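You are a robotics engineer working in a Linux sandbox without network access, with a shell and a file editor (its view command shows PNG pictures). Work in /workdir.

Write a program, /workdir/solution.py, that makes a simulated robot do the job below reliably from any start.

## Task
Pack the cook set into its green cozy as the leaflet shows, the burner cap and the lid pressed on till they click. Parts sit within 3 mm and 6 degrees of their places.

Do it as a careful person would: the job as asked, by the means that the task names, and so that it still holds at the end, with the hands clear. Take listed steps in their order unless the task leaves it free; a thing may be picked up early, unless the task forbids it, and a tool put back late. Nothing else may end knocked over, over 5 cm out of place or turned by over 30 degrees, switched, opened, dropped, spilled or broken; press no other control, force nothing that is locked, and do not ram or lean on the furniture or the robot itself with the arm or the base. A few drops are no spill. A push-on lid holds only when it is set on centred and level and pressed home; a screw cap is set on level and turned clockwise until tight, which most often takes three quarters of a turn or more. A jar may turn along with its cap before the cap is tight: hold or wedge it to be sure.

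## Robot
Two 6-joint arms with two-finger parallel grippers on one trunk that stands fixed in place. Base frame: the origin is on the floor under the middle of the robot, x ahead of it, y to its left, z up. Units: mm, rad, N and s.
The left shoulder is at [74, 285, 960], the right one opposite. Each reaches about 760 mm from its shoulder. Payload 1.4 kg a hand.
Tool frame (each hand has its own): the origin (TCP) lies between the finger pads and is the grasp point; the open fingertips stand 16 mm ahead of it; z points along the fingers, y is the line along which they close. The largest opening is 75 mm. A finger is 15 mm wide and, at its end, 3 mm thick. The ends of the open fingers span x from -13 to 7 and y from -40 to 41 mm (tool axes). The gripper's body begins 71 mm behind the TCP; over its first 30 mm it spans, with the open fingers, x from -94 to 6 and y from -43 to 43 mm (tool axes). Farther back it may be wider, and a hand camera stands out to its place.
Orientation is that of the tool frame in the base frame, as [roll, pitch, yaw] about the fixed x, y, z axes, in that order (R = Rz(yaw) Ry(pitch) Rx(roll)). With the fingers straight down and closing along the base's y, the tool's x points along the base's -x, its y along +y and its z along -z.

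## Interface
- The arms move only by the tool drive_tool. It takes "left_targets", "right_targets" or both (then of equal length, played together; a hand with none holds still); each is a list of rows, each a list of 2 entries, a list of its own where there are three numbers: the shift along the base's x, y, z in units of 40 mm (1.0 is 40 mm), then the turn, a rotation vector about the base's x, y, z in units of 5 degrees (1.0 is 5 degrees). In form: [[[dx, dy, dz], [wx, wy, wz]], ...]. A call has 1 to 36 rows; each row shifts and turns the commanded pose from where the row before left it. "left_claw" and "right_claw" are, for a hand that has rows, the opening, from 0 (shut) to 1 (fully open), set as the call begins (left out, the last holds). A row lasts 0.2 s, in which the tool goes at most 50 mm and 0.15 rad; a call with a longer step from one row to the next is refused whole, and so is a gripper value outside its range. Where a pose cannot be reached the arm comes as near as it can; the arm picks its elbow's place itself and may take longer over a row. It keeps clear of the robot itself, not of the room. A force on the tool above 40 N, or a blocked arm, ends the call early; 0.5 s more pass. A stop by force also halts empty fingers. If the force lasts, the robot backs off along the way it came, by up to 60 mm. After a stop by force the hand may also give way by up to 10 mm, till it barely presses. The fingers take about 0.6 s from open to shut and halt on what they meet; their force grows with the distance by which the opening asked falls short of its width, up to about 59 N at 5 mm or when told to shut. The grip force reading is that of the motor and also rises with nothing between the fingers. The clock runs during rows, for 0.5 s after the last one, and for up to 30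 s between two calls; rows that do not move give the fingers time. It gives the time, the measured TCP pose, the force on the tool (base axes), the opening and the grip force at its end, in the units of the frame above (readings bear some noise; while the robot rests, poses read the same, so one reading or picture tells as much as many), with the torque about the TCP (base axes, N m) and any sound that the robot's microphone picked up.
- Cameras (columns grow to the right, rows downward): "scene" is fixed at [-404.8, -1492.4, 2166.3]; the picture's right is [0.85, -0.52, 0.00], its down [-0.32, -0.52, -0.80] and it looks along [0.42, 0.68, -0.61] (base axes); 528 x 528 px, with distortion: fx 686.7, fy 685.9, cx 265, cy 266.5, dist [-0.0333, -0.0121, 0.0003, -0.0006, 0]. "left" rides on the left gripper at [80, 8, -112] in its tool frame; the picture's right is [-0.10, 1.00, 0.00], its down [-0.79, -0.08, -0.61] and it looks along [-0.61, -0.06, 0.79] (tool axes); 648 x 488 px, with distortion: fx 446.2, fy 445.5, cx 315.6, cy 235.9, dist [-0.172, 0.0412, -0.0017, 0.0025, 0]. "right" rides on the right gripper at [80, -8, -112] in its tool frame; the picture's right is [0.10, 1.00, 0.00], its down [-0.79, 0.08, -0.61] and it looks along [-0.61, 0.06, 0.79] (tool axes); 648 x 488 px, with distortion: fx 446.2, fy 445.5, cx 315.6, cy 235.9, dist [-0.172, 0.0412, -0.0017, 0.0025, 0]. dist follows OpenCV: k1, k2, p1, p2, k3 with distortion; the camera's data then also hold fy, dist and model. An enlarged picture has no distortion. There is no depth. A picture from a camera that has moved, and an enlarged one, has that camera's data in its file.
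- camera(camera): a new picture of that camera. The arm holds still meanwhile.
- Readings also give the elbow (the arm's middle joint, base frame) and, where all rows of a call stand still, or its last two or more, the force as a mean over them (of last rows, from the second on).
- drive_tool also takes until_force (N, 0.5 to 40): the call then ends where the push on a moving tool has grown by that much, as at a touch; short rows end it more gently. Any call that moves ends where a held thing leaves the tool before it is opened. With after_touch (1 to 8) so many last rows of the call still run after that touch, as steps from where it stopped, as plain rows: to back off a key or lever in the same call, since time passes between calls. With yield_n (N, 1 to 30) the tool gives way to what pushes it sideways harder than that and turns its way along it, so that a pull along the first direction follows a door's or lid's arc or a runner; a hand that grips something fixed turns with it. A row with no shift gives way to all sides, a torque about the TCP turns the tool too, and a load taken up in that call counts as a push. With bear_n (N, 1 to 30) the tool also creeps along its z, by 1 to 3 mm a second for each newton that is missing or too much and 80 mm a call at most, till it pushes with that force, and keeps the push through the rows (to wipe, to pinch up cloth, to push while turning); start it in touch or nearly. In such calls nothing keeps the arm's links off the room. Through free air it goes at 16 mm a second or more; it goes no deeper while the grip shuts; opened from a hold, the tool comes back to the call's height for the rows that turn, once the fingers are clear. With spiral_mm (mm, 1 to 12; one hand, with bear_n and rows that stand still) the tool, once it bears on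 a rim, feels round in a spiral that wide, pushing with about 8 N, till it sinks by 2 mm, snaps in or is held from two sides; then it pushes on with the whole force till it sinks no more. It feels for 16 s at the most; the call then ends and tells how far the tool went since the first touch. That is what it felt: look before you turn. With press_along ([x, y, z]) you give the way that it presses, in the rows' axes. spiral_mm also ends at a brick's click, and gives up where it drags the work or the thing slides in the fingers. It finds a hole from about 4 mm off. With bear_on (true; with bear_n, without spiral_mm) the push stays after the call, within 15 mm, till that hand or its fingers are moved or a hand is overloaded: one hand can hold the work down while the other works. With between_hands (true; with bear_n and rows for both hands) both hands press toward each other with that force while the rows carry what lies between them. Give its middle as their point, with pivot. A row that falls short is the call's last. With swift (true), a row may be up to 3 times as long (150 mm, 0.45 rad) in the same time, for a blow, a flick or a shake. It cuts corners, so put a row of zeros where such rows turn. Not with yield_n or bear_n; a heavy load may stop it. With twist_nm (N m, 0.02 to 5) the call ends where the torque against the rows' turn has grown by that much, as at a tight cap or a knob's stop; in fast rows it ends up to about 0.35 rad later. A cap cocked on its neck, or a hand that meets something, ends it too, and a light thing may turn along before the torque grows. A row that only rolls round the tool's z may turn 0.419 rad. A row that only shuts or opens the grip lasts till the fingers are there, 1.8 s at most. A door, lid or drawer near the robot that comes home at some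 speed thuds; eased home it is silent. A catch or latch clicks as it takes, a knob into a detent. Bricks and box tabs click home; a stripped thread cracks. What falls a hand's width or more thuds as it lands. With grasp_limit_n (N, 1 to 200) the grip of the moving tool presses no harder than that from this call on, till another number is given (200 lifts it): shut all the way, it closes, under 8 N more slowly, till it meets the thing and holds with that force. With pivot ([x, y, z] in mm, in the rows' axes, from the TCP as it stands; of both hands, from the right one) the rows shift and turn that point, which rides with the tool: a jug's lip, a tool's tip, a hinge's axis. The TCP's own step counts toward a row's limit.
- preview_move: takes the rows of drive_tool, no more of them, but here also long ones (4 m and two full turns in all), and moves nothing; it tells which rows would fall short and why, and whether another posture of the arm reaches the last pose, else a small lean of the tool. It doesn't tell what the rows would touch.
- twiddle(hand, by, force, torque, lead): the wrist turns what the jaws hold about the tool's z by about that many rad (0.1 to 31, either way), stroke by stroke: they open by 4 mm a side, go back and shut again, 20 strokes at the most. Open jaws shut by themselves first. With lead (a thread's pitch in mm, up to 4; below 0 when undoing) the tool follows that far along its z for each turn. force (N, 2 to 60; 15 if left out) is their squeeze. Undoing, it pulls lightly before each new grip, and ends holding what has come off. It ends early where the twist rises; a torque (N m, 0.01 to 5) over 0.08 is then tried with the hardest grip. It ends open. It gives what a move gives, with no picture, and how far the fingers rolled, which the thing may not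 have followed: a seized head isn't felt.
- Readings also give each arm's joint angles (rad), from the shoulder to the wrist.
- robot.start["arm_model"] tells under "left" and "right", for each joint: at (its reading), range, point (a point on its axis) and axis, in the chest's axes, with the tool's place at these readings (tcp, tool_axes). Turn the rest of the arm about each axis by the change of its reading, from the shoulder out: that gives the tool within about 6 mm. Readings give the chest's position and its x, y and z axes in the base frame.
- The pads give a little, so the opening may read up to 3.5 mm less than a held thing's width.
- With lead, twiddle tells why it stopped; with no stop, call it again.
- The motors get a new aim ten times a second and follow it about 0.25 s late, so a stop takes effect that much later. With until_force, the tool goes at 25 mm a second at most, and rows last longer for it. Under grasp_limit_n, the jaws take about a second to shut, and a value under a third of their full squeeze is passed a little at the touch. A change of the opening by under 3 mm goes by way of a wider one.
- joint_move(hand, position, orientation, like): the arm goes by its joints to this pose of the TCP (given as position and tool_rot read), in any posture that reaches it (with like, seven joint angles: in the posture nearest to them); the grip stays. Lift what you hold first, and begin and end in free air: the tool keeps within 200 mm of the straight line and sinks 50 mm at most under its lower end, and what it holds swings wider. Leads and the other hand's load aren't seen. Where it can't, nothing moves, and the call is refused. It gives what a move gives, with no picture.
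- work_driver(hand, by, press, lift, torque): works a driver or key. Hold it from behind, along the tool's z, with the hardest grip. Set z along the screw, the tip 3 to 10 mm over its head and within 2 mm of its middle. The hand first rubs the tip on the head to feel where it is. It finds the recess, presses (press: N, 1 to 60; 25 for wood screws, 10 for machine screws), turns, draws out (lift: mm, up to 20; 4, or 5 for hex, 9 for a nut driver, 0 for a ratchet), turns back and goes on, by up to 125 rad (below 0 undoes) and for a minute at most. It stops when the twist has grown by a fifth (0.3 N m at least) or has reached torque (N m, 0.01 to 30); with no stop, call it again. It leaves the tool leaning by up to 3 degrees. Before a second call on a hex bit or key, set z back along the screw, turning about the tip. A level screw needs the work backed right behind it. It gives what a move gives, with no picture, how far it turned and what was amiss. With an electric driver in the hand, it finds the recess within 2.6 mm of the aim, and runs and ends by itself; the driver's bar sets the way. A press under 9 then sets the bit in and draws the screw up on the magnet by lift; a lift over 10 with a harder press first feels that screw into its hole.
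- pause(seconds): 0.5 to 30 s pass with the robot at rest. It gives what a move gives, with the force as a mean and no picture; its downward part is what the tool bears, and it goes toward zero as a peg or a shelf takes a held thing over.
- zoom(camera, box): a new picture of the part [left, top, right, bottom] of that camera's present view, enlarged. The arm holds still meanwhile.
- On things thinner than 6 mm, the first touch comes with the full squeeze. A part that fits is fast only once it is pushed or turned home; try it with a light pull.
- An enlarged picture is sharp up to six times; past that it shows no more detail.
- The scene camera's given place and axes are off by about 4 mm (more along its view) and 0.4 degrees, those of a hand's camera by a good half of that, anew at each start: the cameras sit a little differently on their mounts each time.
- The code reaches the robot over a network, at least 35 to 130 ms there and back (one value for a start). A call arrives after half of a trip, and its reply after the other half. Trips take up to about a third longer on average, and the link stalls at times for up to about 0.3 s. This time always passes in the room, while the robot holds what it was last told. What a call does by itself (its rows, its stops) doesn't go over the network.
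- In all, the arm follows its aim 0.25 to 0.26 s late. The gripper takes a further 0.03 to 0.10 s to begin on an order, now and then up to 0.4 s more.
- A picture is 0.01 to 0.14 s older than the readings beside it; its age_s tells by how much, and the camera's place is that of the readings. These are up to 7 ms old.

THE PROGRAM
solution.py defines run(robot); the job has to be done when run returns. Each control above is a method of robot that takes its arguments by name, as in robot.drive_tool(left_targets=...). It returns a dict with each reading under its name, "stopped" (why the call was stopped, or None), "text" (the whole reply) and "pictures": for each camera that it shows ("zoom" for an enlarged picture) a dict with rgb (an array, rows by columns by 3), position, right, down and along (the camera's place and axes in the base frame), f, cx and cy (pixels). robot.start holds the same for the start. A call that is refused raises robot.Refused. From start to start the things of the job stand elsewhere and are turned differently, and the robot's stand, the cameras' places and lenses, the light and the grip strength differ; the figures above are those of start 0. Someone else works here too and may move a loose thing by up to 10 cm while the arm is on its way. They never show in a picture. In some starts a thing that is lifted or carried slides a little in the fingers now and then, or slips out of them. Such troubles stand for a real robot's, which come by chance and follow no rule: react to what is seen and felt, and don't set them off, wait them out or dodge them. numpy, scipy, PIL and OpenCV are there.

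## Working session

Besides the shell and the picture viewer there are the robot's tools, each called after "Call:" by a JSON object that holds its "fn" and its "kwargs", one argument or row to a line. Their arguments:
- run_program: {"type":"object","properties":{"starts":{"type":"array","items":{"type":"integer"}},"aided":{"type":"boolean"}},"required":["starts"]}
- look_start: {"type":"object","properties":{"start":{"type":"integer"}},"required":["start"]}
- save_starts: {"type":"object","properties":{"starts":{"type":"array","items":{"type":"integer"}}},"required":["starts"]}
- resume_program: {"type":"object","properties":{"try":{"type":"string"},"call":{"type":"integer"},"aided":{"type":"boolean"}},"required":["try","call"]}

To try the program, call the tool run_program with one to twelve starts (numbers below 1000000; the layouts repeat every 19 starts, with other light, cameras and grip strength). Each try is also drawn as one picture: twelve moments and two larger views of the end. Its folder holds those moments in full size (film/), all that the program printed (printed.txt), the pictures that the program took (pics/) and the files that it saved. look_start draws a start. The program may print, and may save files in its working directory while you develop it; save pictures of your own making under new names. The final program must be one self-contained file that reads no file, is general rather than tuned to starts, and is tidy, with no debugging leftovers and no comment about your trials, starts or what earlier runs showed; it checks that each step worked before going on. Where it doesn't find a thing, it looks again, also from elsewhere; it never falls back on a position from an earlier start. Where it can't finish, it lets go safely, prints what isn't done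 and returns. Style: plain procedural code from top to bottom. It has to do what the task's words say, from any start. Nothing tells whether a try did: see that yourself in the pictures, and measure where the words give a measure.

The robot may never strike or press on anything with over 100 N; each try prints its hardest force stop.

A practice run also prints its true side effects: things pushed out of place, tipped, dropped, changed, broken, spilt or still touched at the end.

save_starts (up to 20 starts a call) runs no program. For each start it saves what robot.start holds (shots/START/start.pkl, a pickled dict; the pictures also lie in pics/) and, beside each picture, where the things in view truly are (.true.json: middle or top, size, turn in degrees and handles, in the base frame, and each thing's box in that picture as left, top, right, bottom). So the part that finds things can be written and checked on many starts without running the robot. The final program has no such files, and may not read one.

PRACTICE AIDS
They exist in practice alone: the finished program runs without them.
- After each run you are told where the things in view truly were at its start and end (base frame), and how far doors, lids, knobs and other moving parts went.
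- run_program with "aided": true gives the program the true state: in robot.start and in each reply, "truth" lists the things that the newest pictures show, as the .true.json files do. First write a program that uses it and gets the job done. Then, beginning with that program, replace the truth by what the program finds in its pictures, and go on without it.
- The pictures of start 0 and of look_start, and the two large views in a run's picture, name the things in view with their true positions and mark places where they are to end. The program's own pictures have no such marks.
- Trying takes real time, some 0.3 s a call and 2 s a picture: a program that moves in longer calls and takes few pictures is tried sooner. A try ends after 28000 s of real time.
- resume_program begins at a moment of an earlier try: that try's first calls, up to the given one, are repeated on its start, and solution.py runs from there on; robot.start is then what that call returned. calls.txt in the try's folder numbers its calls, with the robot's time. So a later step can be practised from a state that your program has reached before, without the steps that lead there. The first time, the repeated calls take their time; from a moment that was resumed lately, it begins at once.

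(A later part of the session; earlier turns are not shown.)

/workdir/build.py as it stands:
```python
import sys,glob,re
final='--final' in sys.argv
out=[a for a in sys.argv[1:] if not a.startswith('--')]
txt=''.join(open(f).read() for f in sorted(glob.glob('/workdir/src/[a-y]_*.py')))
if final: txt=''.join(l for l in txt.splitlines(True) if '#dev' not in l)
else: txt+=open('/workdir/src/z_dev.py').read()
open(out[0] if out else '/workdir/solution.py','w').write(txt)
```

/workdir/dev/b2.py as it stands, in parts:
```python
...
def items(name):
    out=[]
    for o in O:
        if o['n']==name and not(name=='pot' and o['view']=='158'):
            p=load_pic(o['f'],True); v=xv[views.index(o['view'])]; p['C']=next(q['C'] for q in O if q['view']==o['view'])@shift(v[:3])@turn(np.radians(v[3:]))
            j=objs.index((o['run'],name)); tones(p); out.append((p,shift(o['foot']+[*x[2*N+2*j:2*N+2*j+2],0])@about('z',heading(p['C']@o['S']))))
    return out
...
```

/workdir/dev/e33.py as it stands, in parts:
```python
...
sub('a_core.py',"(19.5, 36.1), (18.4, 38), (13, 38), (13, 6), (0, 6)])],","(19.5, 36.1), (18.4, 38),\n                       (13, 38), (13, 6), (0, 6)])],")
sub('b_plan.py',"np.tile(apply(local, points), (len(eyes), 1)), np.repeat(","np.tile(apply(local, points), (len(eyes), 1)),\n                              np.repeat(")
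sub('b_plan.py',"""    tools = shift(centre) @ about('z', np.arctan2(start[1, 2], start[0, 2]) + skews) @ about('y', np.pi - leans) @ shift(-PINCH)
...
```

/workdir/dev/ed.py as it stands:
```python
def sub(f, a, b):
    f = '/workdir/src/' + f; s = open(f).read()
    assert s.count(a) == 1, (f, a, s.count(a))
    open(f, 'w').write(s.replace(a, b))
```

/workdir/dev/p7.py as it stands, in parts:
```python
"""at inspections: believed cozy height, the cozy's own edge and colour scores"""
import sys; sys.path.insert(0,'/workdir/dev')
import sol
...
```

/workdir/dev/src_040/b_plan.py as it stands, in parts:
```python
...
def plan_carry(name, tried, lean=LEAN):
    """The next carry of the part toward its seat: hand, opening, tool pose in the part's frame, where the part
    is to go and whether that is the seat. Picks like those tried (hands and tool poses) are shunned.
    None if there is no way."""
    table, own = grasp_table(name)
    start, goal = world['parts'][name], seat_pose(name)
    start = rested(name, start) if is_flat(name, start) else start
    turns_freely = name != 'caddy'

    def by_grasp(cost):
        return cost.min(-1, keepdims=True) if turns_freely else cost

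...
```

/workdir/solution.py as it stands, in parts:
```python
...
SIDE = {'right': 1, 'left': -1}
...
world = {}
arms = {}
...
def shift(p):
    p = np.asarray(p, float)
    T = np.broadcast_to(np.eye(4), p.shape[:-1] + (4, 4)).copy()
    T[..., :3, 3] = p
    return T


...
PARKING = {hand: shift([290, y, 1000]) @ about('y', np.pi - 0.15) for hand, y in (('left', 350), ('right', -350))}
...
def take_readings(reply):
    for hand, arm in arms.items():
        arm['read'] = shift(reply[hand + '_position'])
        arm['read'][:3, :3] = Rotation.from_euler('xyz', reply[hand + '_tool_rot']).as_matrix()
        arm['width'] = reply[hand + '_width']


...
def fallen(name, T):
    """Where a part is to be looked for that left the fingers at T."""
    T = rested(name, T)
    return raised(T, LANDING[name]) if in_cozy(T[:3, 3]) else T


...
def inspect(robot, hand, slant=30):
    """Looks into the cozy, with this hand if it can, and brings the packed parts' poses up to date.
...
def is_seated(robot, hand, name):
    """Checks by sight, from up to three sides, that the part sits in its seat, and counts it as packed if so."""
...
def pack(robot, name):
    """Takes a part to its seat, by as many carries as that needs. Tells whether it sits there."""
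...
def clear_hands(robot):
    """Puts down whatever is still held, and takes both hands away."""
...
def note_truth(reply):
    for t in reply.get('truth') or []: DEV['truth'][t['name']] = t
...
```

```bash
cd /workdir; cat > dev/resume2.py <<'EOF'
import sys,pickle,base64
def blob(f):
    d=pickle.load(open(f,'rb')); return base64.b64encode(pickle.dumps((d['arms'],d['world']))).decode()
open('/workdir/solution.py','a').write('''

def run(robot):
    import base64
    early = robot.start['t'] < 300
    a, w = pickle.loads(base64.b64decode(%r if early else %r))
    arms.update(a); world.update(w); world['astray'] = {'pot'} if early else set(); world['inspector'] = None
    take_readings(robot.start); note_truth(robot.start)
    for hand, arm in arms.items():
        arm['lens'] = robot.camera(camera=hand)['pictures'][hand]
        arm['command'], arm['holds'] = arm['read'], None
        arm['parked'] = np.linalg.norm((arm['read'] - PARKING[hand])[:3, 3]) < 60
    hand = next(h for h in SIDE if not arms[h]['parked'])
    if early:
        world['parts']['pot'] = fallen('pot', shift([440, 10, 850]))
        print('seated?', is_seated(robot, hand, 'pot'), world['parts']['cozy'][:3, 3])
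        print([pack(robot, name) for name in ('pot', 'caddy')])
    else:
        inspect(robot, hand)
        print([pack(robot, name) for name in ('measure', 'flask', 'lid')])
    clear_hands(robot)
''' % (blob('/workdir/runs/040_start258/p/025.pkl'), blob('/workdir/runs/040_start267/p/076.pkl')))
EOF
python3 build.py; python3 dev/resume2.py; sed -n 18,60p runs/040_start271/log.txt | cut -c1-170
```

```text
  146 confirm flask right 21 0.65 [-2.0 1.4 -5.9] tilt 0.5/0 
  157 confirm cap right 22 0.89 [-2.0 0.8 -5.2] tilt 0.6/0 
  166 confirm pot left 23 0.81 [-7.4 4.0 -2.9] tilt 0.5/0 
  166 moved? flask 0.62 [23.4 -79.0 -21.7] tilt 91.0/0
  178 confirm flask right 25 0.00 no truth 
  178 PLAN pot left True g1 lean 20 cost 0.4 (pick 0.1 put 0.3)
  186    packed 26 0.81 2151.27 [-0.2 -0.1 -0.2]
  186 inspect left 26 TRUE pot-cozy [-136.0 172.0]
  190   approach 27 0.22 17.62 0.14 moved [3.9 -3.0 3.6] [1.7 6.0 0.0]
  195 confirm pot left 28 0.78 [-7.8 5.9 -2.5] tilt 0.8/0 
  200 confirm pot left 29 0.79 [-7.2 6.3 -3.7] tilt 0.5/0 
  200 moved? burner 0.57 [-47.3 67.2 23.3] tilt 49.4/17
  210 confirm burner right 31 0.43 [-13.2 5.6 0.7] tilt 90.4/17 
  215 confirm burner right 32 0.43 [-11.0 1.1 -2.7] tilt 90.0/17 
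  220 confirm burner right 33 0.40 [-11.1 5.8 -3.5] tilt 90.0/17 
  230 confirm burner right 34 0.75 [-2.0 4.9 -3.9] tilt 17.0/17 
  230 moved? match case 0.56 [245.3 -176.3 -5.7] tilt 175.6/0
  240 confirm match case right 35 0.22 [244.4 -205.2 -2.7] tilt 54.4/0 
  240 PLAN pot left True g1 lean 20 cost 0.4 (pick 0.1 put 0.3)
  250   approach 36 0.78 15.82 0.78 moved [-0.1 -1.9 0.8] [0.2 -0.1 -0.0]
  254   settle [0.0 -0.8 0.3] droop [1.7 0.9 -2.5 2.4 1.6 2.4]
  254   approach 37 0.74 15.79 0.74 moved [0.2 0.0 -0.2] [0.1 -0.2 -0.0]
  258     lag [1.1 1.1 -0.7]
  259   grip width 2.90 off [0.1 -1.2 -0.9]
  261   held 38 0.73 0.73 moved [-0.5 -0.6 -1.7] [-0.8 0.1 0.3]
  261   heading 0.00 0.30
  265   past [45.0 77.9 10.0] -25.89
  269    packed 40 0.79 991.16 [2.3 2.9 1.6]
  275   settle [0.7 -1.9 4.8] droop [2.3 -8.2 2.8 -5.1 2.5 2.1]
  275   held 41 0.74 0.74 moved [0.3 -0.1 -0.3] [0.2 0.1 -0.1]
  275   steer 41 0.00 h 46.60 miss [-1.8 2.6 -5.1] 1.08 TRUE pot-cozy [0.0 4.0]
  279   settle [0.3 -1.1 2.8] droop [3.4 -10.1 1.9 -4.8 4.0 1.4]
  279   held 42 0.74 0.74 moved [0.0 0.0 -0.0] [-0.0 0.0 0.0]
  279   steer 42 0.00 h 46.60 miss [-1.0 1.5 -3.2] 0.43 TRUE pot-cozy [0.0 3.0]
  282   settle [0.4 0.0 -0.3] droop [3.3 -10.1 2.4 -5.7 4.0 1.1]
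  282   steer 43 0.00 h 37 miss [-0.5 0.1 0.3] 0.10 TRUE pot-cozy [1.0 2.0]
  288     lag [-2.0 0.2 -1.3]
  288   entered True TRUE pot-cozy [0.0 1.0]
  292     lag [-0.2 -1.0 1.2]
  292   slide 0.46 [28.5 28.5 28.5 23.9 20.7 21.3 25.3] [0.5 0.5 0.5 0.5 0.5 0.5 0.5]
  303    packed 44 0.82 2682.09 [0.2 1.1 -0.3]
  303 inspect left 44 TRUE pot-cozy [2.0 -1.0] est [0.0 0.0]
  303 seated? pot 45 0.82 miss [0.1 -0.1 -0.5] 0.37 yaw -40.1 TRUE pot-cozy [2.0 -1.0] est [0.0 0.0]
```

Call:
{"fn": "resume_program", "kwargs": {
  "try": "039_start258",
  "call": 93,
  "aided": true
}}

```text
start 258: the program ran to its end; ended at 403 s after 98 calls; force stops 0; side effects: none; picture: runs/041_start258/film.png
truly, at the start (base frame, mm): wide camp pot middle [331.0, 192.0, 782.0], turned 176.0 degrees; orange caddy middle [384.0, -200.0, 775.0], turned -90.0 degrees; brass spirit burner middle [522.0, 121.0, 768.0], turned -179.0 degrees; small fuel flask middle [485.0, -457.0, 756.0], turned 175.0 degrees; blue fuel measure middle [536.0, -207.0, 770.0], turned 103.0 degrees; yellow match case middle [435.0, -428.0, 751.0], turned -170.0 degrees; black burner cap middle [569.0, -346.0, 756.0], turned -115.0 degrees; wide camp pot lid middle [577.0, 294.0, 761.0], turned -10.0 degrees; green pot cozy middle [454.0, -20.0, 767.0], turned -90.0 degrees; cook set board middle [429.0, -20.0, 744.0], turned -90.0 degrees; cook set leaflet middle [699.0, -59.0, 873.0], turned -88.0 degrees
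truly, at the end (base frame, mm): wide camp pot middle [455.0, -20.0, 787.0], turned 173.0 degrees; orange caddy middle [455.0, -21.0, 783.0], turned -89.0 degrees; brass spirit burner middle [522.0, 121.0, 768.0], turned -179.0 degrees; small fuel flask middle [485.0, -457.0, 756.0], turned 175.0 degrees; blue fuel measure middle [536.0, -207.0, 770.0], turned 103.0 degrees; yellow match case middle [435.0, -428.0, 751.0], turned -170.0 degrees; black burner cap middle [569.0, -346.0, 756.0], turned -115.0 degrees; wide camp pot lid middle [577.0, 294.0, 761.0], turned -10.0 degrees; green pot cozy middle [455.0, -20.0, 767.0], turned -90.0 degrees; cook set board middle [429.0, -20.0, 744.0], turned -90.0 degrees
seated? False [455.43786586 -36.04463315 748.4134447 ]
[True, True]
```

Call:
{"fn": "resume_program", "kwargs": {
  "try": "039_start267",
  "call": 231,
  "aided": true
}}

```text
start 267: the program ran to its end; ended at 758 s after 140 calls; force stops 0; side effects: none; picture: runs/042_start267/film.png
truly, at the start (base frame, mm): wide camp pot middle [324.0, 205.0, 782.0], turned -90.0 degrees; orange caddy middle [311.0, -141.0, 775.0], turned 10.0 degrees; brass spirit burner middle [413.0, -340.0, 768.0], turned 124.0 degrees; small fuel flask middle [292.0, -15.0, 774.0], turned -131.0 degrees; blue fuel measure middle [677.0, -198.0, 761.0], turned -171.0 degrees; yellow match case middle [244.0, -268.0, 774.0], turned -14.0 degrees; black burner cap middle [414.0, -263.0, 756.0], turned 169.0 degrees; wide camp pot lid middle [405.0, 394.0, 761.0], turned 27.0 degrees; green pot cozy middle [404.0, 30.0, 767.0], turned -90.0 degrees; cook set board middle [379.0, 30.0, 744.0], turned -90.0 degrees; cook set leaflet middle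 [668.0, 114.0, 873.0], turned -85.0 degrees
truly, at the end (base frame, mm): wide camp pot middle [405.0, 31.0, 787.0], turned -57.0 degrees; orange caddy middle [406.0, 30.0, 783.0], turned -91.0 degrees; wide camp pot lid middle [405.0, 31.0, 827.0], turned -17.0 degrees; green pot cozy middle [406.0, 30.0, 767.0], turned -90.0 degrees; cook set board middle [379.0, 30.0, 744.0], turned -90.0 degrees
[True, True, True]
```

```bash
cd /workdir; python3 build.py; head -40 runs/041_start258/log.txt | cut -c1-170; echo; head -64 runs/042_start267/log.txt | cut -c1-170
```

```text
  210    packed 1 0.47 2736.35 [-0.9 1.3 -0.6]
  210    packed 1 0.47 2742.34 [0.0 0.0 -0.2]
  214    packed 2 0.47 2958.96 [-1.0 -0.4 0.2]
  222    packed 3 0.38 2777.79 [-2.2 7.4 1.5]
  225    packed 4 0.46 2831.22 [-0.1 10.2 0.8]
  235    packed 5 0.44 2080.33 [-5.9 7.6 -1.8]
  239    packed 6 0.61 2328.47 [-3.2 1.4 -0.1]
  250 confirm pot right 7 0.76 [0.8 -13.4 1.1] tilt 0.5/0 
  263 confirm pot right 8 0.73 [2.5 -16.4 -0.2] tilt 0.6/0 
  263 PLAN pot right True g1 lean 25 cost 0.4 (pick 0.2 put 0.1)
  274    packed 10 0.84 1127.11 [-0.8 0.8 0.2]
  274 inspect right 10 TRUE pot-cozy [-18.0 36.0]
  276   approach 11 0.81 19.81 0.81 moved [1.0 0.9 0.2] [-0.3 -0.4 -0.0]
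  280   settle [1.4 -1.4 -3.8] droop [-3.0 7.0 -1.4 -2.1 -0.8 -0.0]
  282   settle [0.9 -1.6 -2.0] droop [-4.6 8.0 0.4 -4.7 -1.0 -0.8]
  285   settle [0.3 0.4 0.4] droop [-4.8 8.2 -0.4 -4.2 -1.8 -0.5]
  285   approach 12 0.78 15.89 0.77 moved [-1.0 1.6 -0.4] [-0.0 -0.0 0.0]
  288     lag [0.6 0.4 1.4]
  290   grip width 2.90 off [1.3 0.1 1.0]
  291   held 13 0.76 0.76 moved [-0.0 -1.6 0.8] [-0.1 -0.1 0.1]
  291   heading 0.00 0.12
  294   past [-77.9 45.0 10.0] -26.08
  298    packed 15 0.86 999.68 [1.7 -0.3 -0.2]
  304   settle [4.9 1.9 0.1] droop [-2.3 4.1 -3.4 -11.7 -2.9 2.4]
  304   held 16 0.69 0.69 moved [-0.6 -0.1 1.2] [0.0 -1.1 -0.0]
  304   steer 16 0.00 h 44.82 miss [-5.0 -2.5 -1.4] 0.65 TRUE pot-cozy [-4.0 -2.0]
  307   settle [0.6 0.6 -0.3] droop [-2.5 5.5 -4.9 -11.5 -4.0 3.1]
  307   held 17 0.71 0.71 moved [0.1 0.0 -0.1] [0.0 0.0 -0.0]
  307   steer 17 0.00 h 44.82 miss [-0.7 -0.8 0.2] 0.17 TRUE pot-cozy [1.0 -1.0]
  311   settle [1.1 1.3 0.1] droop [-1.9 5.7 -4.8 -13.6 -3.2 3.5]
  311   steer 18 0.00 h 37 miss [-1.6 -1.3 -0.1] 0.39 TRUE pot-cozy [-1.0 -1.0]
  314   settle [1.3 -0.3 -0.3] droop [-2.6 6.2 -5.1 -14.6 -3.7 3.4]
  314   steer 19 0.00 h 37 miss [-1.5 0.1 0.2] 0.19 TRUE pot-cozy [0.0 -1.0]
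  316   settle [-0.5 0.3 -0.1] droop [-2.4 6.1 -5.0 -14.3 -3.6 4.3]
  316   steer 20 0.00 h 37 miss [0.4 -0.3 0.0] 0.07 TRUE pot-cozy [1.0 0.0]
  321     lag [0.1 -0.2 -1.2]
  321   entered True TRUE pot-cozy [1.0 0.0]
  326     lag [0.3 0.0 0.6]
  326   slide 0.25 [25.1 25.1 25.1 25.1 25.1 25.1 19.9] [0.3 0.3 0.3 0.3 0.3 0.3 2.3]
  336    packed 21 0.89 2738.14 [-1.1 1.0 -0.2]

  494    packed 1 0.82 4429.52 [1.3 -1.2 0.3]
  494 inspect right 1 TRUE pot-cozy [1.0 -1.0] est [0.0 0.0]
  498 confirm measure right 2 0.88 [0.7 -13.2 -5.7] tilt 0.6/0 
  498 PLAN measure right True g1 lean 45 cost 4.2 (pick 1.2 put 3.0)
  503   approach 4 0.84 18.31 0.83 moved [-2.2 4.1 -0.2] [0.2 0.1 -0.0]
  507   settle [-0.4 0.9 -5.1] droop [1.2 7.8 -3.0 -1.0 0.9 0.6]
  509   settle [0.0 1.7 1.8] droop [2.5 6.9 -4.2 0.9 1.6 1.8]
  509   approach 5 0.16 22.78 0.06 moved [-3.4 -3.9 0.1] [-0.4 -0.7 -0.0]
  515 confirm measure right 6 0.48 [2.4 -13.9 -2.9] tilt 0.4/0 
  520 confirm measure right 7 0.84 [0.4 -11.7 -6.0] tilt 0.5/0 
  529 PLAN measure right False g1 lean 60 cost 7.9 (pick 2.0 put 0.2) FAR
  533   approach 10 0.89 16.91 0.81 moved [-1.9 1.7 -0.5] [0.2 0.2 -0.0]
  536   settle [-0.0 1.1 -2.6] droop [1.3 5.7 -6.4 3.1 0.9 -0.2]
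  536   approach 11 0.87 23.44 0.53 moved [-0.1 0.2 0.7] [0.0 -0.1 0.0]
  540     lag [-0.4 -0.2 -1.0]
  542   grip width 24.70 off [2.2 0.1 -0.2]
  543   held 12 0.72 0.72 moved [-0.6 0.5 0.4] [-0.2 0.2 0.4]
  543   heading 0.00 0.17
  548   held 13 0.74 0.74 moved [0.0 0.0 0.1] [-0.1 0.0 0.1]
  552   settle [1.1 0.6 -1.9] droop [2.6 5.6 -0.9 -6.6 3.6 0.7]
  568 confirm measure right 14 0.67 [-1.4 -9.1 -3.9] tilt 0.9/0 
  568 PLAN measure right True g0 lean 10 cost 0.7 (pick 0.1 put 0.6)
  572   approach 16 0.88 21.08 0.77 moved [-0.1 0.8 -0.2] [0.1 -0.2 0.0]
  576   settle [-0.1 1.3 -2.2] droop [2.2 3.6 0.1 -2.4 0.5 0.7]
  576   approach 17 0.81 21.09 0.62 moved [-0.5 0.7 -0.0] [0.1 0.2 -0.0]
  580     lag [0.9 0.4 1.5]
  581   grip width 24.50 off [1.3 -0.0 1.5]
  583   held 18 0.92 0.92 moved [-0.3 0.4 0.2] [-0.4 -0.4 0.1]
  583   heading 355.00 0.45
  590   settle [-0.7 1.0 -2.0] droop [2.4 1.8 2.2 -3.2 1.4 -0.6]
  590   held 19 0.82 0.82 moved [0.1 -0.0 -0.2] [-0.0 0.2 0.0]
  590    packed 19 0.82 3577.01 [-0.5 1.0 -1.5]
  590   steer 19 0.00 h 72.78 miss [0.9 -1.7 3.5] 0.12 TRUE [0.8 -1.1 76.0] t0
  595   settle [-0.3 0.6 -1.3] droop [3.3 2.7 2.8 -5.0 2.6 1.2]
  595    packed 20 0.78 2685.12 [-0.3 0.6 -0.2]
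  595   steer 20 0.00 h 18 miss [0.2 -1.0 1.4] 0.13 TRUE [-0.2 -0.1 20.0] t0
  598   settle [-2.0 0.1 -1.6] droop [3.9 2.6 4.9 -6.0 2.2 2.4]
  598    packed 21 0.78 2715.90 [-0.7 0.8 -0.0]
  598   steer 21 0.00 h 18 miss [2.5 -0.5 1.5] 0.23 TRUE [2.8 -0.1 20.0] t0
  600   settle [0.4 -1.0 -0.4] droop [3.5 2.8 5.0 -5.9 2.4 1.9]
  600    packed 22 0.78 2734.56 [-0.6 0.5 -0.4]
  600   steer 22 0.00 h 18 miss [-0.1 1.0 0.7] 0.10 TRUE [-0.2 1.9 19.0] t0
  606     lag [-0.8 -0.5 1.1]
  606   entered True TRUE [0.0 0.0 5.0] t0
  609     lag [-0.4 -0.5 1.4]
  619    packed 23 0.81 4430.68 [0.2 0.5 0.7]
  619 inspect right 23 TRUE pot-cozy [1.0 -1.0] est [0.0 0.0]
  619 seated? measure 24 0.71 miss [0.0 -0.7 1.3] 0.13 yaw -115.2 TRUE [-1.0 1.0 0.0] t0
  623 confirm flask right 25 0.70 [2.0 -1.0 1.0] tilt 0.4/0 
  623 PLAN flask left True g1 lean 25 cost 1.3 (pick 1.1 put 0.3)
  634    packed 27 0.84 4579.11 [-1.1 0.1 0.8]
  634 inspect left 27 TRUE pot-cozy [1.0 -1.0] est [0.0 0.0]
  636   approach 28 0.83 21.03 0.55 moved [0.6 -1.1 -0.8] [-0.5 0.2 0.0]
  640   settle [-0.3 -0.1 -1.5] droop [0.3 -1.5 8.6 -12.7 -0.6 0.4]
  640   approach 29 0.83 21.10 0.57 moved [0.1 0.2 0.1] [-0.0 -0.0 -0.0]
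  644     lag [0.8 0.1 0.0]
  645   grip width 19.50 off [0.3 -0.6 -0.0]
  647   held 30 0.76 0.76 moved [0.2 -0.0 -0.4] [0.0 0.0 -0.0]
  647   heading 5.00 0.28
  653   settle [-0.5 0.4 -0.2] droop [0.4 -8.6 16.2 -14.7 1.1 -0.2]
  653   held 31 0.84 0.84 moved [0.2 -0.1 -0.1] [0.1 0.1 -0.0]
  653    packed 31 0.87 1023.39 [0.6 2.0 0.1]
  653   steer 31 0.00 h 72.72 miss [-1.3 -2.3 0.1] 0.74 TRUE [-2.0 -2.0 73.5] t0
  658   settle [1.4 -0.7 -0.2] droop [-0.2 -6.9 14.0 -15.2 -0.1 -1.6]
```

View /workdir/runs/042_start267/film.png

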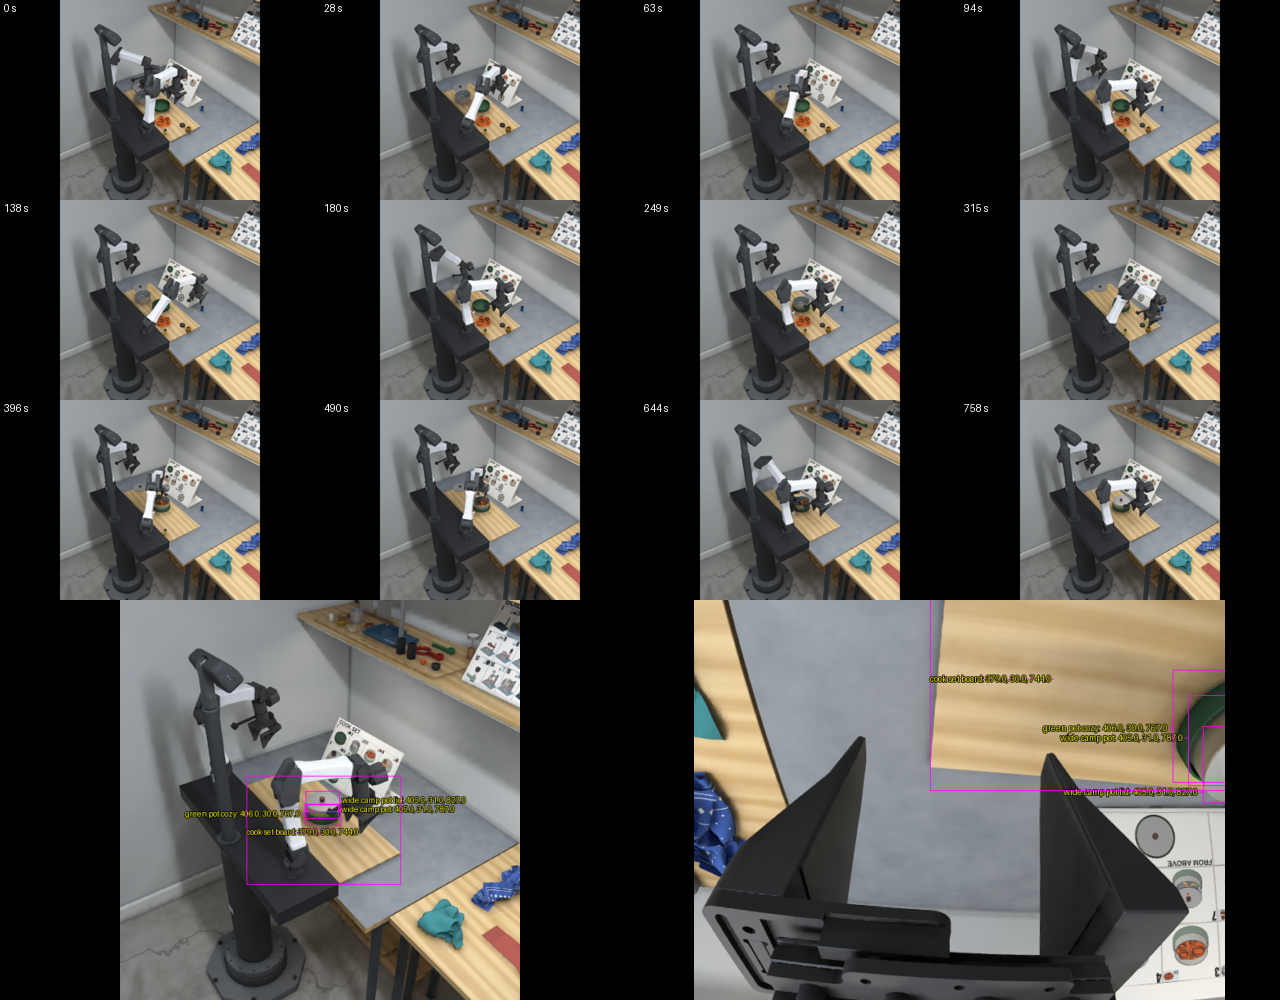

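```bash
cd /workdir; cat > /tmp/e3.py <<'EOF'
import sys; sys.path.insert(0,'/workdir/dev')
from ed import sub
sub('b_plan.py','''    is to go and whether that is the seat. Picks like those tried (hands and tool poses) are shunned.
    None if there is no way."""''','''    is to go and whether that is the seat. Picks like those tried (hands and tool poses) are shunned. The hand
    leans farther than usual only if nothing else reaches. None if there is no way."""''')
EOF
python3 /tmp/e3.py; python3 build.py --final; grep -n "note\|DEV\|#dev\|pickle\|open(" solution.py; python3 -m pyflakes solution.py 2>/dev/null; python3 -c "
import ast,sys
src=open('/workdir/solution.py').read(); t=ast.parse(src)
import re
for n in [x.name for x in t.body if isinstance(x,ast.FunctionDef)]+[g.id for x in t.body if isinstance(x,ast.Assign) for tt in x.targets for g in ast.walk(tt) if isinstance(g,ast.Name)]:
    if len(re.findall(r'\b'+n+r'\b',src))<2: print('unused',n)
print(len(src.splitlines()),max(map(len,src.splitlines())))"; grep -n -i "start [0-9]\|trial\|run 0\|earlier" solution.py; cp solution.py dev/final_043.py; rm -rf dev/src_043; cp -r src dev/src_043
```

```text
1889 124
```

Call:
{"fn": "run_program", "kwargs": {
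  "starts": [278,279,280,281,282,283,284,285,286,287,288,289]
}}

```text
start 278: the program ran to its end; ended at 697 s after 339 calls; force stops 0; side effects: none; picture: runs/043_start278/film.png
truly, at the start (base frame, mm): wide camp pot middle [330.0, 255.0, 782.0], turned 84.0 degrees; orange caddy middle [380.0, -136.0, 775.0], turned 97.0 degrees; brass spirit burner middle [519.0, -50.0, 768.0], turned -90.0 degrees; small fuel flask middle [415.0, -276.0, 774.0], turned 107.0 degrees; blue fuel measure middle [330.0, -279.0, 770.0], turned 102.0 degrees; yellow match case middle [534.0, -111.0, 774.0], turned 125.0 degrees; black burner cap middle [520.0, -279.0, 756.0], turned 35.0 degrees; wide camp pot lid middle [535.0, 423.0, 761.0], turned 79.0 degrees; green pot cozy middle [454.0, 80.0, 767.0], turned -90.0 degrees; cook set board middle [429.0, 80.0, 744.0], turned -90.0 degrees; cook set leaflet middle [721.0, 56.0, 873.0], turned -93.0 degrees
truly, at the end (base frame, mm): wide camp pot middle [455.0, 80.0, 787.0], turned -7.0 degrees; orange caddy middle [456.0, 81.0, 783.0], turned -90.0 degrees; brass spirit burner middle [456.0, 116.0, 780.0], turned -28.0 degrees; yellow match case middle [414.0, 72.0, 787.0], turned 114.0 degrees; black burner cap middle [456.0, 116.0, 798.0], turned 140.0 degrees; wide camp pot lid middle [455.0, 80.0, 827.0], turned 11.0 degrees; green pot cozy middle [455.0, 81.0, 767.0], turned -90.0 degrees; cook set board middle [429.0, 80.0, 744.0], turned -90.0 degrees; teal pack towel middle [465.0, -662.0, 761.0]
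The cook set is packed.

start 279: the program ran to its end; ended at 676 s after 334 calls; force stops 0; side effects: none; picture: runs/043_start279/film.png
truly, at the start (base frame, mm): wide camp pot middle [374.0, 205.0, 782.0], turned -90.0 degrees; orange caddy middle [384.0, -150.0, 775.0], turned -90.0 degrees; brass spirit burner middle [441.0, -365.0, 764.0], turned -163.0 degrees; small fuel flask middle [509.0, -279.0, 774.0], turned -147.0 degrees; blue fuel measure middle [308.0, -26.0, 770.0], turned -13.0 degrees; yellow match case middle [266.0, -83.0, 765.0], turned -178.0 degrees; black burner cap middle [494.0, -148.0, 756.0], turned 47.0 degrees; wide camp pot lid middle [493.0, 401.0, 761.0], turned 135.0 degrees; green pot cozy middle [454.0, 30.0, 767.0], turned -90.0 degrees; cook set board middle [429.0, 30.0, 744.0], turned -90.0 degrees; cook set leaflet middle [722.0, -57.0, 873.0], turned -96.0 degrees
truly, at the end (base frame, mm): wide camp pot middle [457.0, 34.0, 787.0], turned -159.0 degrees; orange caddy middle [458.0, 33.0, 783.0], turned -90.0 degrees; wide camp pot lid middle [457.0, 34.0, 827.0], turned 97.0 degrees; green pot cozy middle [457.0, 33.0, 767.0], turned -90.0 degrees; cook set board middle [429.0, 30.0, 744.0], turned -90.0 degrees
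The cook set is packed.

start 280: the program ran to its end; ended at 808 s after 387 calls; force stops 0; side effects: none; picture: runs/043_start280/film.png
truly, at the start (base frame, mm): wide camp pot middle [374.0, 155.0, 782.0], turned -90.0 degrees; orange caddy middle [384.0, -200.0, 775.0], turned -90.0 degrees; brass spirit burner middle [505.0, 134.0, 768.0], turned -155.0 degrees; small fuel flask middle [354.0, -454.0, 756.0], turned -1.0 degrees; blue fuel measure middle [359.0, -347.0, 770.0], turned -82.0 degrees; yellow match case middle [516.0, -367.0, 774.0], turned -128.0 degrees; black burner cap middle [288.0, -326.0, 756.0], turned 47.0 degrees; wide camp pot lid middle [550.0, 335.0, 759.0], turned -101.0 degrees; cook set board middle [429.0, -20.0, 744.0], turned -90.0 degrees; green pot cozy middle [454.0, -20.0, 767.0], turned -90.0 degrees; cook set leaflet middle [720.0, -48.0, 873.0], turned -94.0 degrees
truly, at the end (base frame, mm): wide camp pot middle [453.0, -20.0, 787.0], turned -141.0 degrees; orange caddy middle [454.0, -22.0, 783.0], turned -89.0 degrees; brass spirit burner middle [452.0, 15.0, 780.0], turned -109.0 degrees; yellow match case middle [412.0, -32.0, 787.0], turned -105.0 degrees; black burner cap middle [452.0, 15.0, 798.0], turned 55.0 degrees; wide camp pot lid middle [453.0, -20.0, 827.0], turned -151.0 degrees; green pot cozy middle [454.0, -21.0, 767.0], turned -90.0 degrees; cook set board middle [429.0, -20.0, 744.0], turned -90.0 degrees
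The cook set is packed.

start 281: the program ran to its end; ended at 673 s after 329 calls; force stops 0; side effects: none; picture: runs/043_start281/film.png
truly, at the start (base frame, mm): wide camp pot middle [374.0, 228.0, 782.0], turned -159.0 degrees; orange caddy middle [370.0, -188.0, 775.0], turned -98.0 degrees; brass spirit burner middle [593.0, -347.0, 768.0], turned -6.0 degrees; small fuel flask middle [612.0, -176.0, 774.0], turned 4.0 degrees; blue fuel measure middle [425.0, -337.0, 770.0], turned -149.0 degrees; yellow match case middle [444.0, -383.0, 774.0], turned -173.0 degrees; black burner cap middle [514.0, -242.0, 756.0], turned 180.0 degrees; wide camp pot lid middle [574.0, 300.0, 761.0], turned -73.0 degrees; cook set board middle [479.0, -20.0, 744.0], turned -90.0 degrees; green pot cozy middle [504.0, -20.0, 767.0], turned -90.0 degrees
truly, at the end (base frame, mm): wide camp pot middle [504.0, -21.0, 787.0], turned 109.0 degrees; orange caddy middle [506.0, -20.0, 783.0], turned -89.0 degrees; brass spirit burner middle [504.0, 16.0, 780.0], turned 100.0 degrees; yellow match case middle [465.0, -31.0, 787.0], turned -92.0 degrees; black burner cap middle [504.0, 16.0, 798.0], turned -72.0 degrees; wide camp pot lid middle [504.0, -21.0, 827.0], turned -112.0 degrees
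The cook set is packed.

start 282: the program ran to its end; ended at 675 s after 337 calls; force stops 0; side effects: none; picture: runs/043_start282/film.png
truly, at the start (base frame, mm): wide camp pot middle [424.0, 105.0, 782.0], turned -90.0 degrees; orange caddy middle [501.0, -472.0, 773.0], turned -89.0 degrees; brass spirit burner middle [460.0, -232.0, 768.0], turned -64.0 degrees; small fuel flask middle [331.0, -411.0, 774.0], turned -156.0 degrees; blue fuel measure middle [299.0, -153.0, 761.0], turned 20.0 degrees; yellow match case middle [394.0, -298.0, 774.0], turned 81.0 degrees; black burner cap middle [545.0, -319.0, 756.0], turned 87.0 degrees; wide camp pot lid middle [497.0, 277.0, 761.0], turned -81.0 degrees; cook set board middle [479.0, -70.0, 744.0], turned -90.0 degrees; green pot cozy middle [504.0, -70.0, 767.0], turned -90.0 degrees
truly, at the end (base frame, mm): wide camp pot middle [506.0, -69.0, 787.0], turned -133.0 degrees; orange caddy middle [508.0, -69.0, 783.0], turned -90.0 degrees; brass spirit burner middle [508.0, -34.0, 780.0], turned -48.0 degrees; yellow match case middle [466.0, -79.0, 787.0], turned 93.0 degrees; black burner cap middle [508.0, -34.0, 798.0], turned -170.0 degrees; wide camp pot lid middle [506.0, -69.0, 827.0], turned -124.0 degrees; cook set board middle [479.0, -70.0, 744.0], turned -90.0 degrees; green pot cozy middle [508.0, -70.0, 767.0], turned -88.0 degrees
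The cook set is packed.

start 283: the program ran to its end; ended at 746 s after 370 calls; force stops 0; side effects: none; picture: runs/043_start283/film.png
truly, at the start (base frame, mm): wide camp pot middle [361.0, 293.0, 782.0], turned -2.0 degrees; orange caddy middle [334.0, -34.0, 775.0], turned 85.0 degrees; brass spirit burner middle [516.0, -176.0, 768.0], turned -12.0 degrees; small fuel flask middle [327.0, 91.0, 774.0], turned -40.0 degrees; blue fuel measure middle [340.0, -153.0, 770.0], turned -173.0 degrees; yellow match case middle [434.0, -295.0, 765.0], turned 64.0 degrees; black burner cap middle [276.0, -167.0, 755.0], turned -69.0 degrees; wide camp pot lid middle [437.0, 493.0, 761.0], turned -10.0 degrees; cook set board middle [429.0, 130.0, 744.0], turned -90.0 degrees; green pot cozy middle [454.0, 130.0, 767.0], turned -90.0 degrees
truly, at the end (base frame, mm): wide camp pot middle [454.0, 130.0, 787.0], turned 39.0 degrees; orange caddy middle [455.0, 130.0, 783.0], turned -90.0 degrees; yellow match case middle [413.0, 121.0, 787.0], turned 125.0 degrees; wide camp pot lid middle [454.0, 130.0, 827.0], turned -31.0 degrees; cook set board middle [429.0, 130.0, 744.0], turned -90.0 degrees; green pot cozy middle [455.0, 130.0, 767.0], turned -90.0 degrees; teal pack towel middle [465.0, -612.0, 761.0]
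The cook set is packed.

start 284: the program ran to its end; ended at 943 s after 444 calls; force stops 0; side effects: none; picture: runs/043_start284/film.png
truly, at the start (base frame, mm): wide camp pot middle [404.0, 336.0, 782.0], turned -133.0 degrees; orange caddy middle [645.0, -206.0, 775.0], turned 21.0 degrees; brass spirit burner middle [587.0, 276.0, 768.0], turned 178.0 degrees; small fuel flask middle [500.0, -241.0, 774.0], turned 2.0 degrees; blue fuel measure middle [389.0, 12.0, 770.0], turned 24.0 degrees; yellow match case middle [342.0, -183.0, 751.0], turned 84.0 degrees; black burner cap middle [441.0, -267.0, 752.0], turned -98.0 degrees; wide camp pot lid middle [687.0, 463.0, 759.0], turned -164.0 degrees; cook set board middle [529.0, 130.0, 744.0], turned -90.0 degrees; green pot cozy middle [554.0, 130.0, 767.0], turned -90.0 degrees
truly, at the end (base frame, mm): wide camp pot middle [526.0, 111.0, 787.0], turned -117.0 degrees; orange caddy middle [527.0, 110.0, 783.0], turned -89.0 degrees; brass spirit burner middle [526.0, 146.0, 780.0], turned -120.0 degrees; yellow match case middle [486.0, 99.0, 787.0], turned 155.0 degrees; wide camp pot lid middle [526.0, 111.0, 827.0], turned 176.0 degrees; cook set board middle [529.0, 130.0, 744.0], turned -90.0 degrees; green pot cozy middle [528.0, 111.0, 767.0], turned -90.0 degrees; teal pack towel middle [565.0, -612.0, 761.0]
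The cook set is packed.

start 285: the program ran to its end; ended at 993 s after 467 calls; force stops 0; side effects: none; picture: runs/043_start285/film.png
truly, at the start (base frame, mm): wide camp pot middle [474.0, 205.0, 782.0], turned -90.0 degrees; orange caddy middle [411.0, -207.0, 775.0], turned 88.0 degrees; brass spirit burner middle [531.0, -277.0, 768.0], turned -41.0 degrees; small fuel flask middle [414.0, 47.0, 774.0], turned 64.0 degrees; blue fuel measure middle [453.0, -325.0, 770.0], turned 58.0 degrees; yellow match case middle [354.0, -107.0, 751.0], turned -90.0 degrees; black burner cap middle [748.0, -238.0, 747.0], turned 26.0 degrees; wide camp pot lid middle [565.0, 413.0, 761.0], turned -24.0 degrees; cook set board middle [529.0, 30.0, 744.0], turned -90.0 degrees; green pot cozy middle [554.0, 30.0, 767.0], turned -90.0 degrees
truly, at the end (base frame, mm): wide camp pot middle [553.0, 31.0, 787.0], turned -101.0 degrees; orange caddy middle [554.0, 32.0, 783.0], turned -92.0 degrees; brass spirit burner middle [556.0, 67.0, 780.0], turned 63.0 degrees; yellow match case middle [513.0, 23.0, 787.0], turned 110.0 degrees; black burner cap middle [556.0, 67.0, 798.0], turned 81.0 degrees; wide camp pot lid middle [553.0, 31.0, 827.0], turned -56.0 degrees
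The burner did not go into its seat.
The cook set is packed.

start 286: the program ran to its end; ended at 653 s after 324 calls; force stops 0; side effects: none; picture: runs/043_start286/film.png
truly, at the start (base frame, mm): wide camp pot middle [324.0, 205.0, 782.0], turned -90.0 degrees; orange caddy middle [311.0, -141.0, 775.0], turned 10.0 degrees; brass spirit burner middle [413.0, -340.0, 768.0], turned 124.0 degrees; small fuel flask middle [292.0, -15.0, 774.0], turned -131.0 degrees; blue fuel measure middle [677.0, -198.0, 761.0], turned -171.0 degrees; yellow match case middle [244.0, -268.0, 774.0], turned -14.0 degrees; black burner cap middle [414.0, -263.0, 756.0], turned 169.0 degrees; wide camp pot lid middle [405.0, 394.0, 761.0], turned 27.0 degrees; green pot cozy middle [404.0, 30.0, 767.0], turned -90.0 degrees; cook set board middle [379.0, 30.0, 744.0], turned -90.0 degrees; cook set leaflet middle [668.0, 114.0, 873.0], turned -85.0 degrees
truly, at the end (base frame, mm): wide camp pot middle [407.0, 29.0, 787.0], turned -51.0 degrees; orange caddy middle [408.0, 29.0, 783.0], turned -89.0 degrees; brass spirit burner middle [408.0, 65.0, 780.0], turned 153.0 degrees; wide camp pot lid middle [407.0, 29.0, 827.0], turned -66.0 degrees; green pot cozy middle [407.0, 30.0, 767.0], turned -90.0 degrees; cook set board middle [379.0, 30.0, 744.0], turned -90.0 degrees
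The cook set is packed.

start 287: the program ran to its end; ended at 817 s after 392 calls; force stops 0; side effects: none; picture: runs/043_start287/film.png
truly, at the start (base frame, mm): wide camp pot middle [399.0, 297.0, 782.0], turned -47.0 degrees; orange caddy middle [421.0, -86.0, 775.0], turned 10.0 degrees; brass spirit burner middle [364.0, 42.0, 768.0], turned -59.0 degrees; small fuel flask middle [660.0, -176.0, 765.0], turned 125.0 degrees; blue fuel measure middle [349.0, -223.0, 770.0], turned 108.0 degrees; yellow match case middle [361.0, -272.0, 774.0], turned -51.0 degrees; black burner cap middle [542.0, -94.0, 756.0], turned 167.0 degrees; wide camp pot lid middle [608.0, 421.0, 760.0], turned 103.0 degrees; cook set board middle [479.0, 80.0, 744.0], turned -90.0 degrees; green pot cozy middle [504.0, 80.0, 767.0], turned -90.0 degrees; teal pack towel middle [515.0, -662.0, 761.0]
truly, at the end (base frame, mm): wide camp pot middle [503.0, 82.0, 787.0], turned -18.0 degrees; orange caddy middle [505.0, 82.0, 783.0], turned -89.0 degrees; brass spirit burner middle [504.0, 118.0, 780.0], turned -28.0 degrees; yellow match case middle [463.0, 72.0, 787.0], turned 34.0 degrees; black burner cap middle [504.0, 118.0, 798.0], turned -143.0 degrees; wide camp pot lid middle [503.0, 82.0, 827.0], turned 79.0 degrees; cook set board middle [479.0, 80.0, 744.0], turned -90.0 degrees; green pot cozy middle [505.0, 81.0, 767.0], turned -89.0 degrees; teal pack towel middle [515.0, -662.0, 761.0]
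The cook set is packed.

start 288: the program ran to its end; ended at 902 s after 437 calls; force stops 0; side effects: none; picture: runs/043_start288/film.png
truly, at the start (base frame, mm): wide camp pot middle [377.0, 255.0, 782.0], turned -107.0 degrees; orange caddy middle [434.0, -150.0, 775.0], turned -90.0 degrees; brass spirit burner middle [550.0, -135.0, 768.0], turned 95.0 degrees; small fuel flask middle [451.0, -279.0, 774.0], turned 93.0 degrees; blue fuel measure middle [301.0, -73.0, 761.0], turned -30.0 degrees; yellow match case middle [660.0, -230.0, 751.0], turned -97.0 degrees; black burner cap middle [377.0, 45.0, 756.0], turned -178.0 degrees; wide camp pot lid middle [629.0, 384.0, 758.0], turned 93.0 degrees; cook set board middle [479.0, 30.0, 744.0], turned -90.0 degrees; green pot cozy middle [504.0, 30.0, 767.0], turned -90.0 degrees; teal pack towel middle [515.0, -712.0, 761.0]
truly, at the end (base frame, mm): wide camp pot middle [508.0, 31.0, 787.0], turned -76.0 degrees; orange caddy middle [509.0, 32.0, 783.0], turned -88.0 degrees; brass spirit burner middle [507.0, 68.0, 780.0], turned 171.0 degrees; blue fuel measure middle [507.0, -12.0, 782.0], turned 3.0 degrees; yellow match case middle [467.0, 21.0, 787.0], turned 72.0 degrees; black burner cap middle [507.0, 68.0, 798.0], turned 125.0 degrees; wide camp pot lid middle [508.0, 31.0, 827.0], turned 56.0 degrees
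The cook set is packed.

start 289: the program ran to its end; ended at 759 s after 357 calls; force stops 0; side effects: none; picture: runs/043_start289/film.png
truly, at the start (base frame, mm): wide camp pot middle [333.0, 342.0, 782.0], turned -98.0 degrees; orange caddy middle [330.0, -61.0, 775.0], turned 78.0 degrees; brass spirit burner middle [460.0, 14.0, 768.0], turned -177.0 degrees; small fuel flask middle [537.0, -89.0, 774.0], turned 68.0 degrees; blue fuel measure middle [488.0, -217.0, 770.0], turned -147.0 degrees; yellow match case middle [559.0, 90.0, 774.0], turned 101.0 degrees; black burner cap middle [295.0, 80.0, 756.0], turned 134.0 degrees; wide camp pot lid middle [528.0, 448.0, 761.0], turned 74.0 degrees; green pot cozy middle [454.0, 130.0, 767.0], turned -90.0 degrees; cook set board middle [429.0, 130.0, 744.0], turned -90.0 degrees; cook set leaflet middle [700.0, 120.0, 873.0], turned -93.0 degrees
truly, at the end (base frame, mm): wide camp pot middle [456.0, 130.0, 787.0], turned 163.0 degrees; orange caddy middle [457.0, 129.0, 783.0], turned -88.0 degrees; brass spirit burner middle [456.0, 166.0, 780.0], turned -176.0 degrees; yellow match case middle [416.0, 118.0, 787.0], turned 162.0 degrees; wide camp pot lid middle [456.0, 130.0, 827.0], turned 51.0 degrees; cook set board middle [429.0, 130.0, 744.0], turned -90.0 degrees; green pot cozy middle [457.0, 130.0, 767.0], turned -89.0 degrees; teal pack towel middle [465.0, -612.0, 761.0]
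The cook set is packed.
```

```bash
cd /workdir; cat dev/open.py; python3 dev/open.py 043; cmp solution.py dev/final_043.py && cmp solution.py runs/043_start289/solution.py && echo same; for d in runs/043_*; do echo $d $(cat $d/printed.txt | tr '\n' ' '); done
```

```text
import sys,glob,cv2,numpy as np
ims=[]
for run in sorted(glob.glob('/workdir/runs/%s_start*'%sys.argv[1])):
    fs=sorted(glob.glob(run+'/pics/*_zoom.png'),key=lambda f:int(f.split('/')[-1].split('_')[0]))[::-1]
    for f in fs[:30]:
        im=cv2.imread(f); b,g,r=np.log(im.astype(float)+6).transpose(2,0,1); a,c=r-g,g-b
        orange=((a>.5)&(c>.3)); n=orange.mean(); ys,xs=np.nonzero(orange)
        if n>0.02 and abs(xs.mean()-324)<90 and abs(ys.mean()-244)<110 and xs.std()<110: break
    ims.append(cv2.putText(cv2.resize(im[::-1,::-1].copy(),(480,360)),run.split('start')[1]+' '+f.split('/')[-1][:3],(4,24),0,.8,(255,0,255),2))
ims+=[ims[0]*0]*(-len(ims)%4)
cv2.imwrite('/workdir/m.png',np.vstack([np.hstack(ims[i:i+4]) for i in range(0,len(ims),4)]))
same
runs/043_start278 The cook set is packed.
runs/043_start279 The cook set is packed.
runs/043_start280 The cook set is packed.
runs/043_start281 The cook set is packed.
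runs/043_start282 The cook set is packed.
runs/043_start283 The cook set is packed.
runs/043_start284 The cook set is packed.
runs/043_start285 The burner did not go into its seat. The cook set is packed.
runs/043_start286 The cook set is packed.
runs/043_start287 The cook set is packed.
runs/043_start288 The cook set is packed.
runs/043_start289 The cook set is packed.
```

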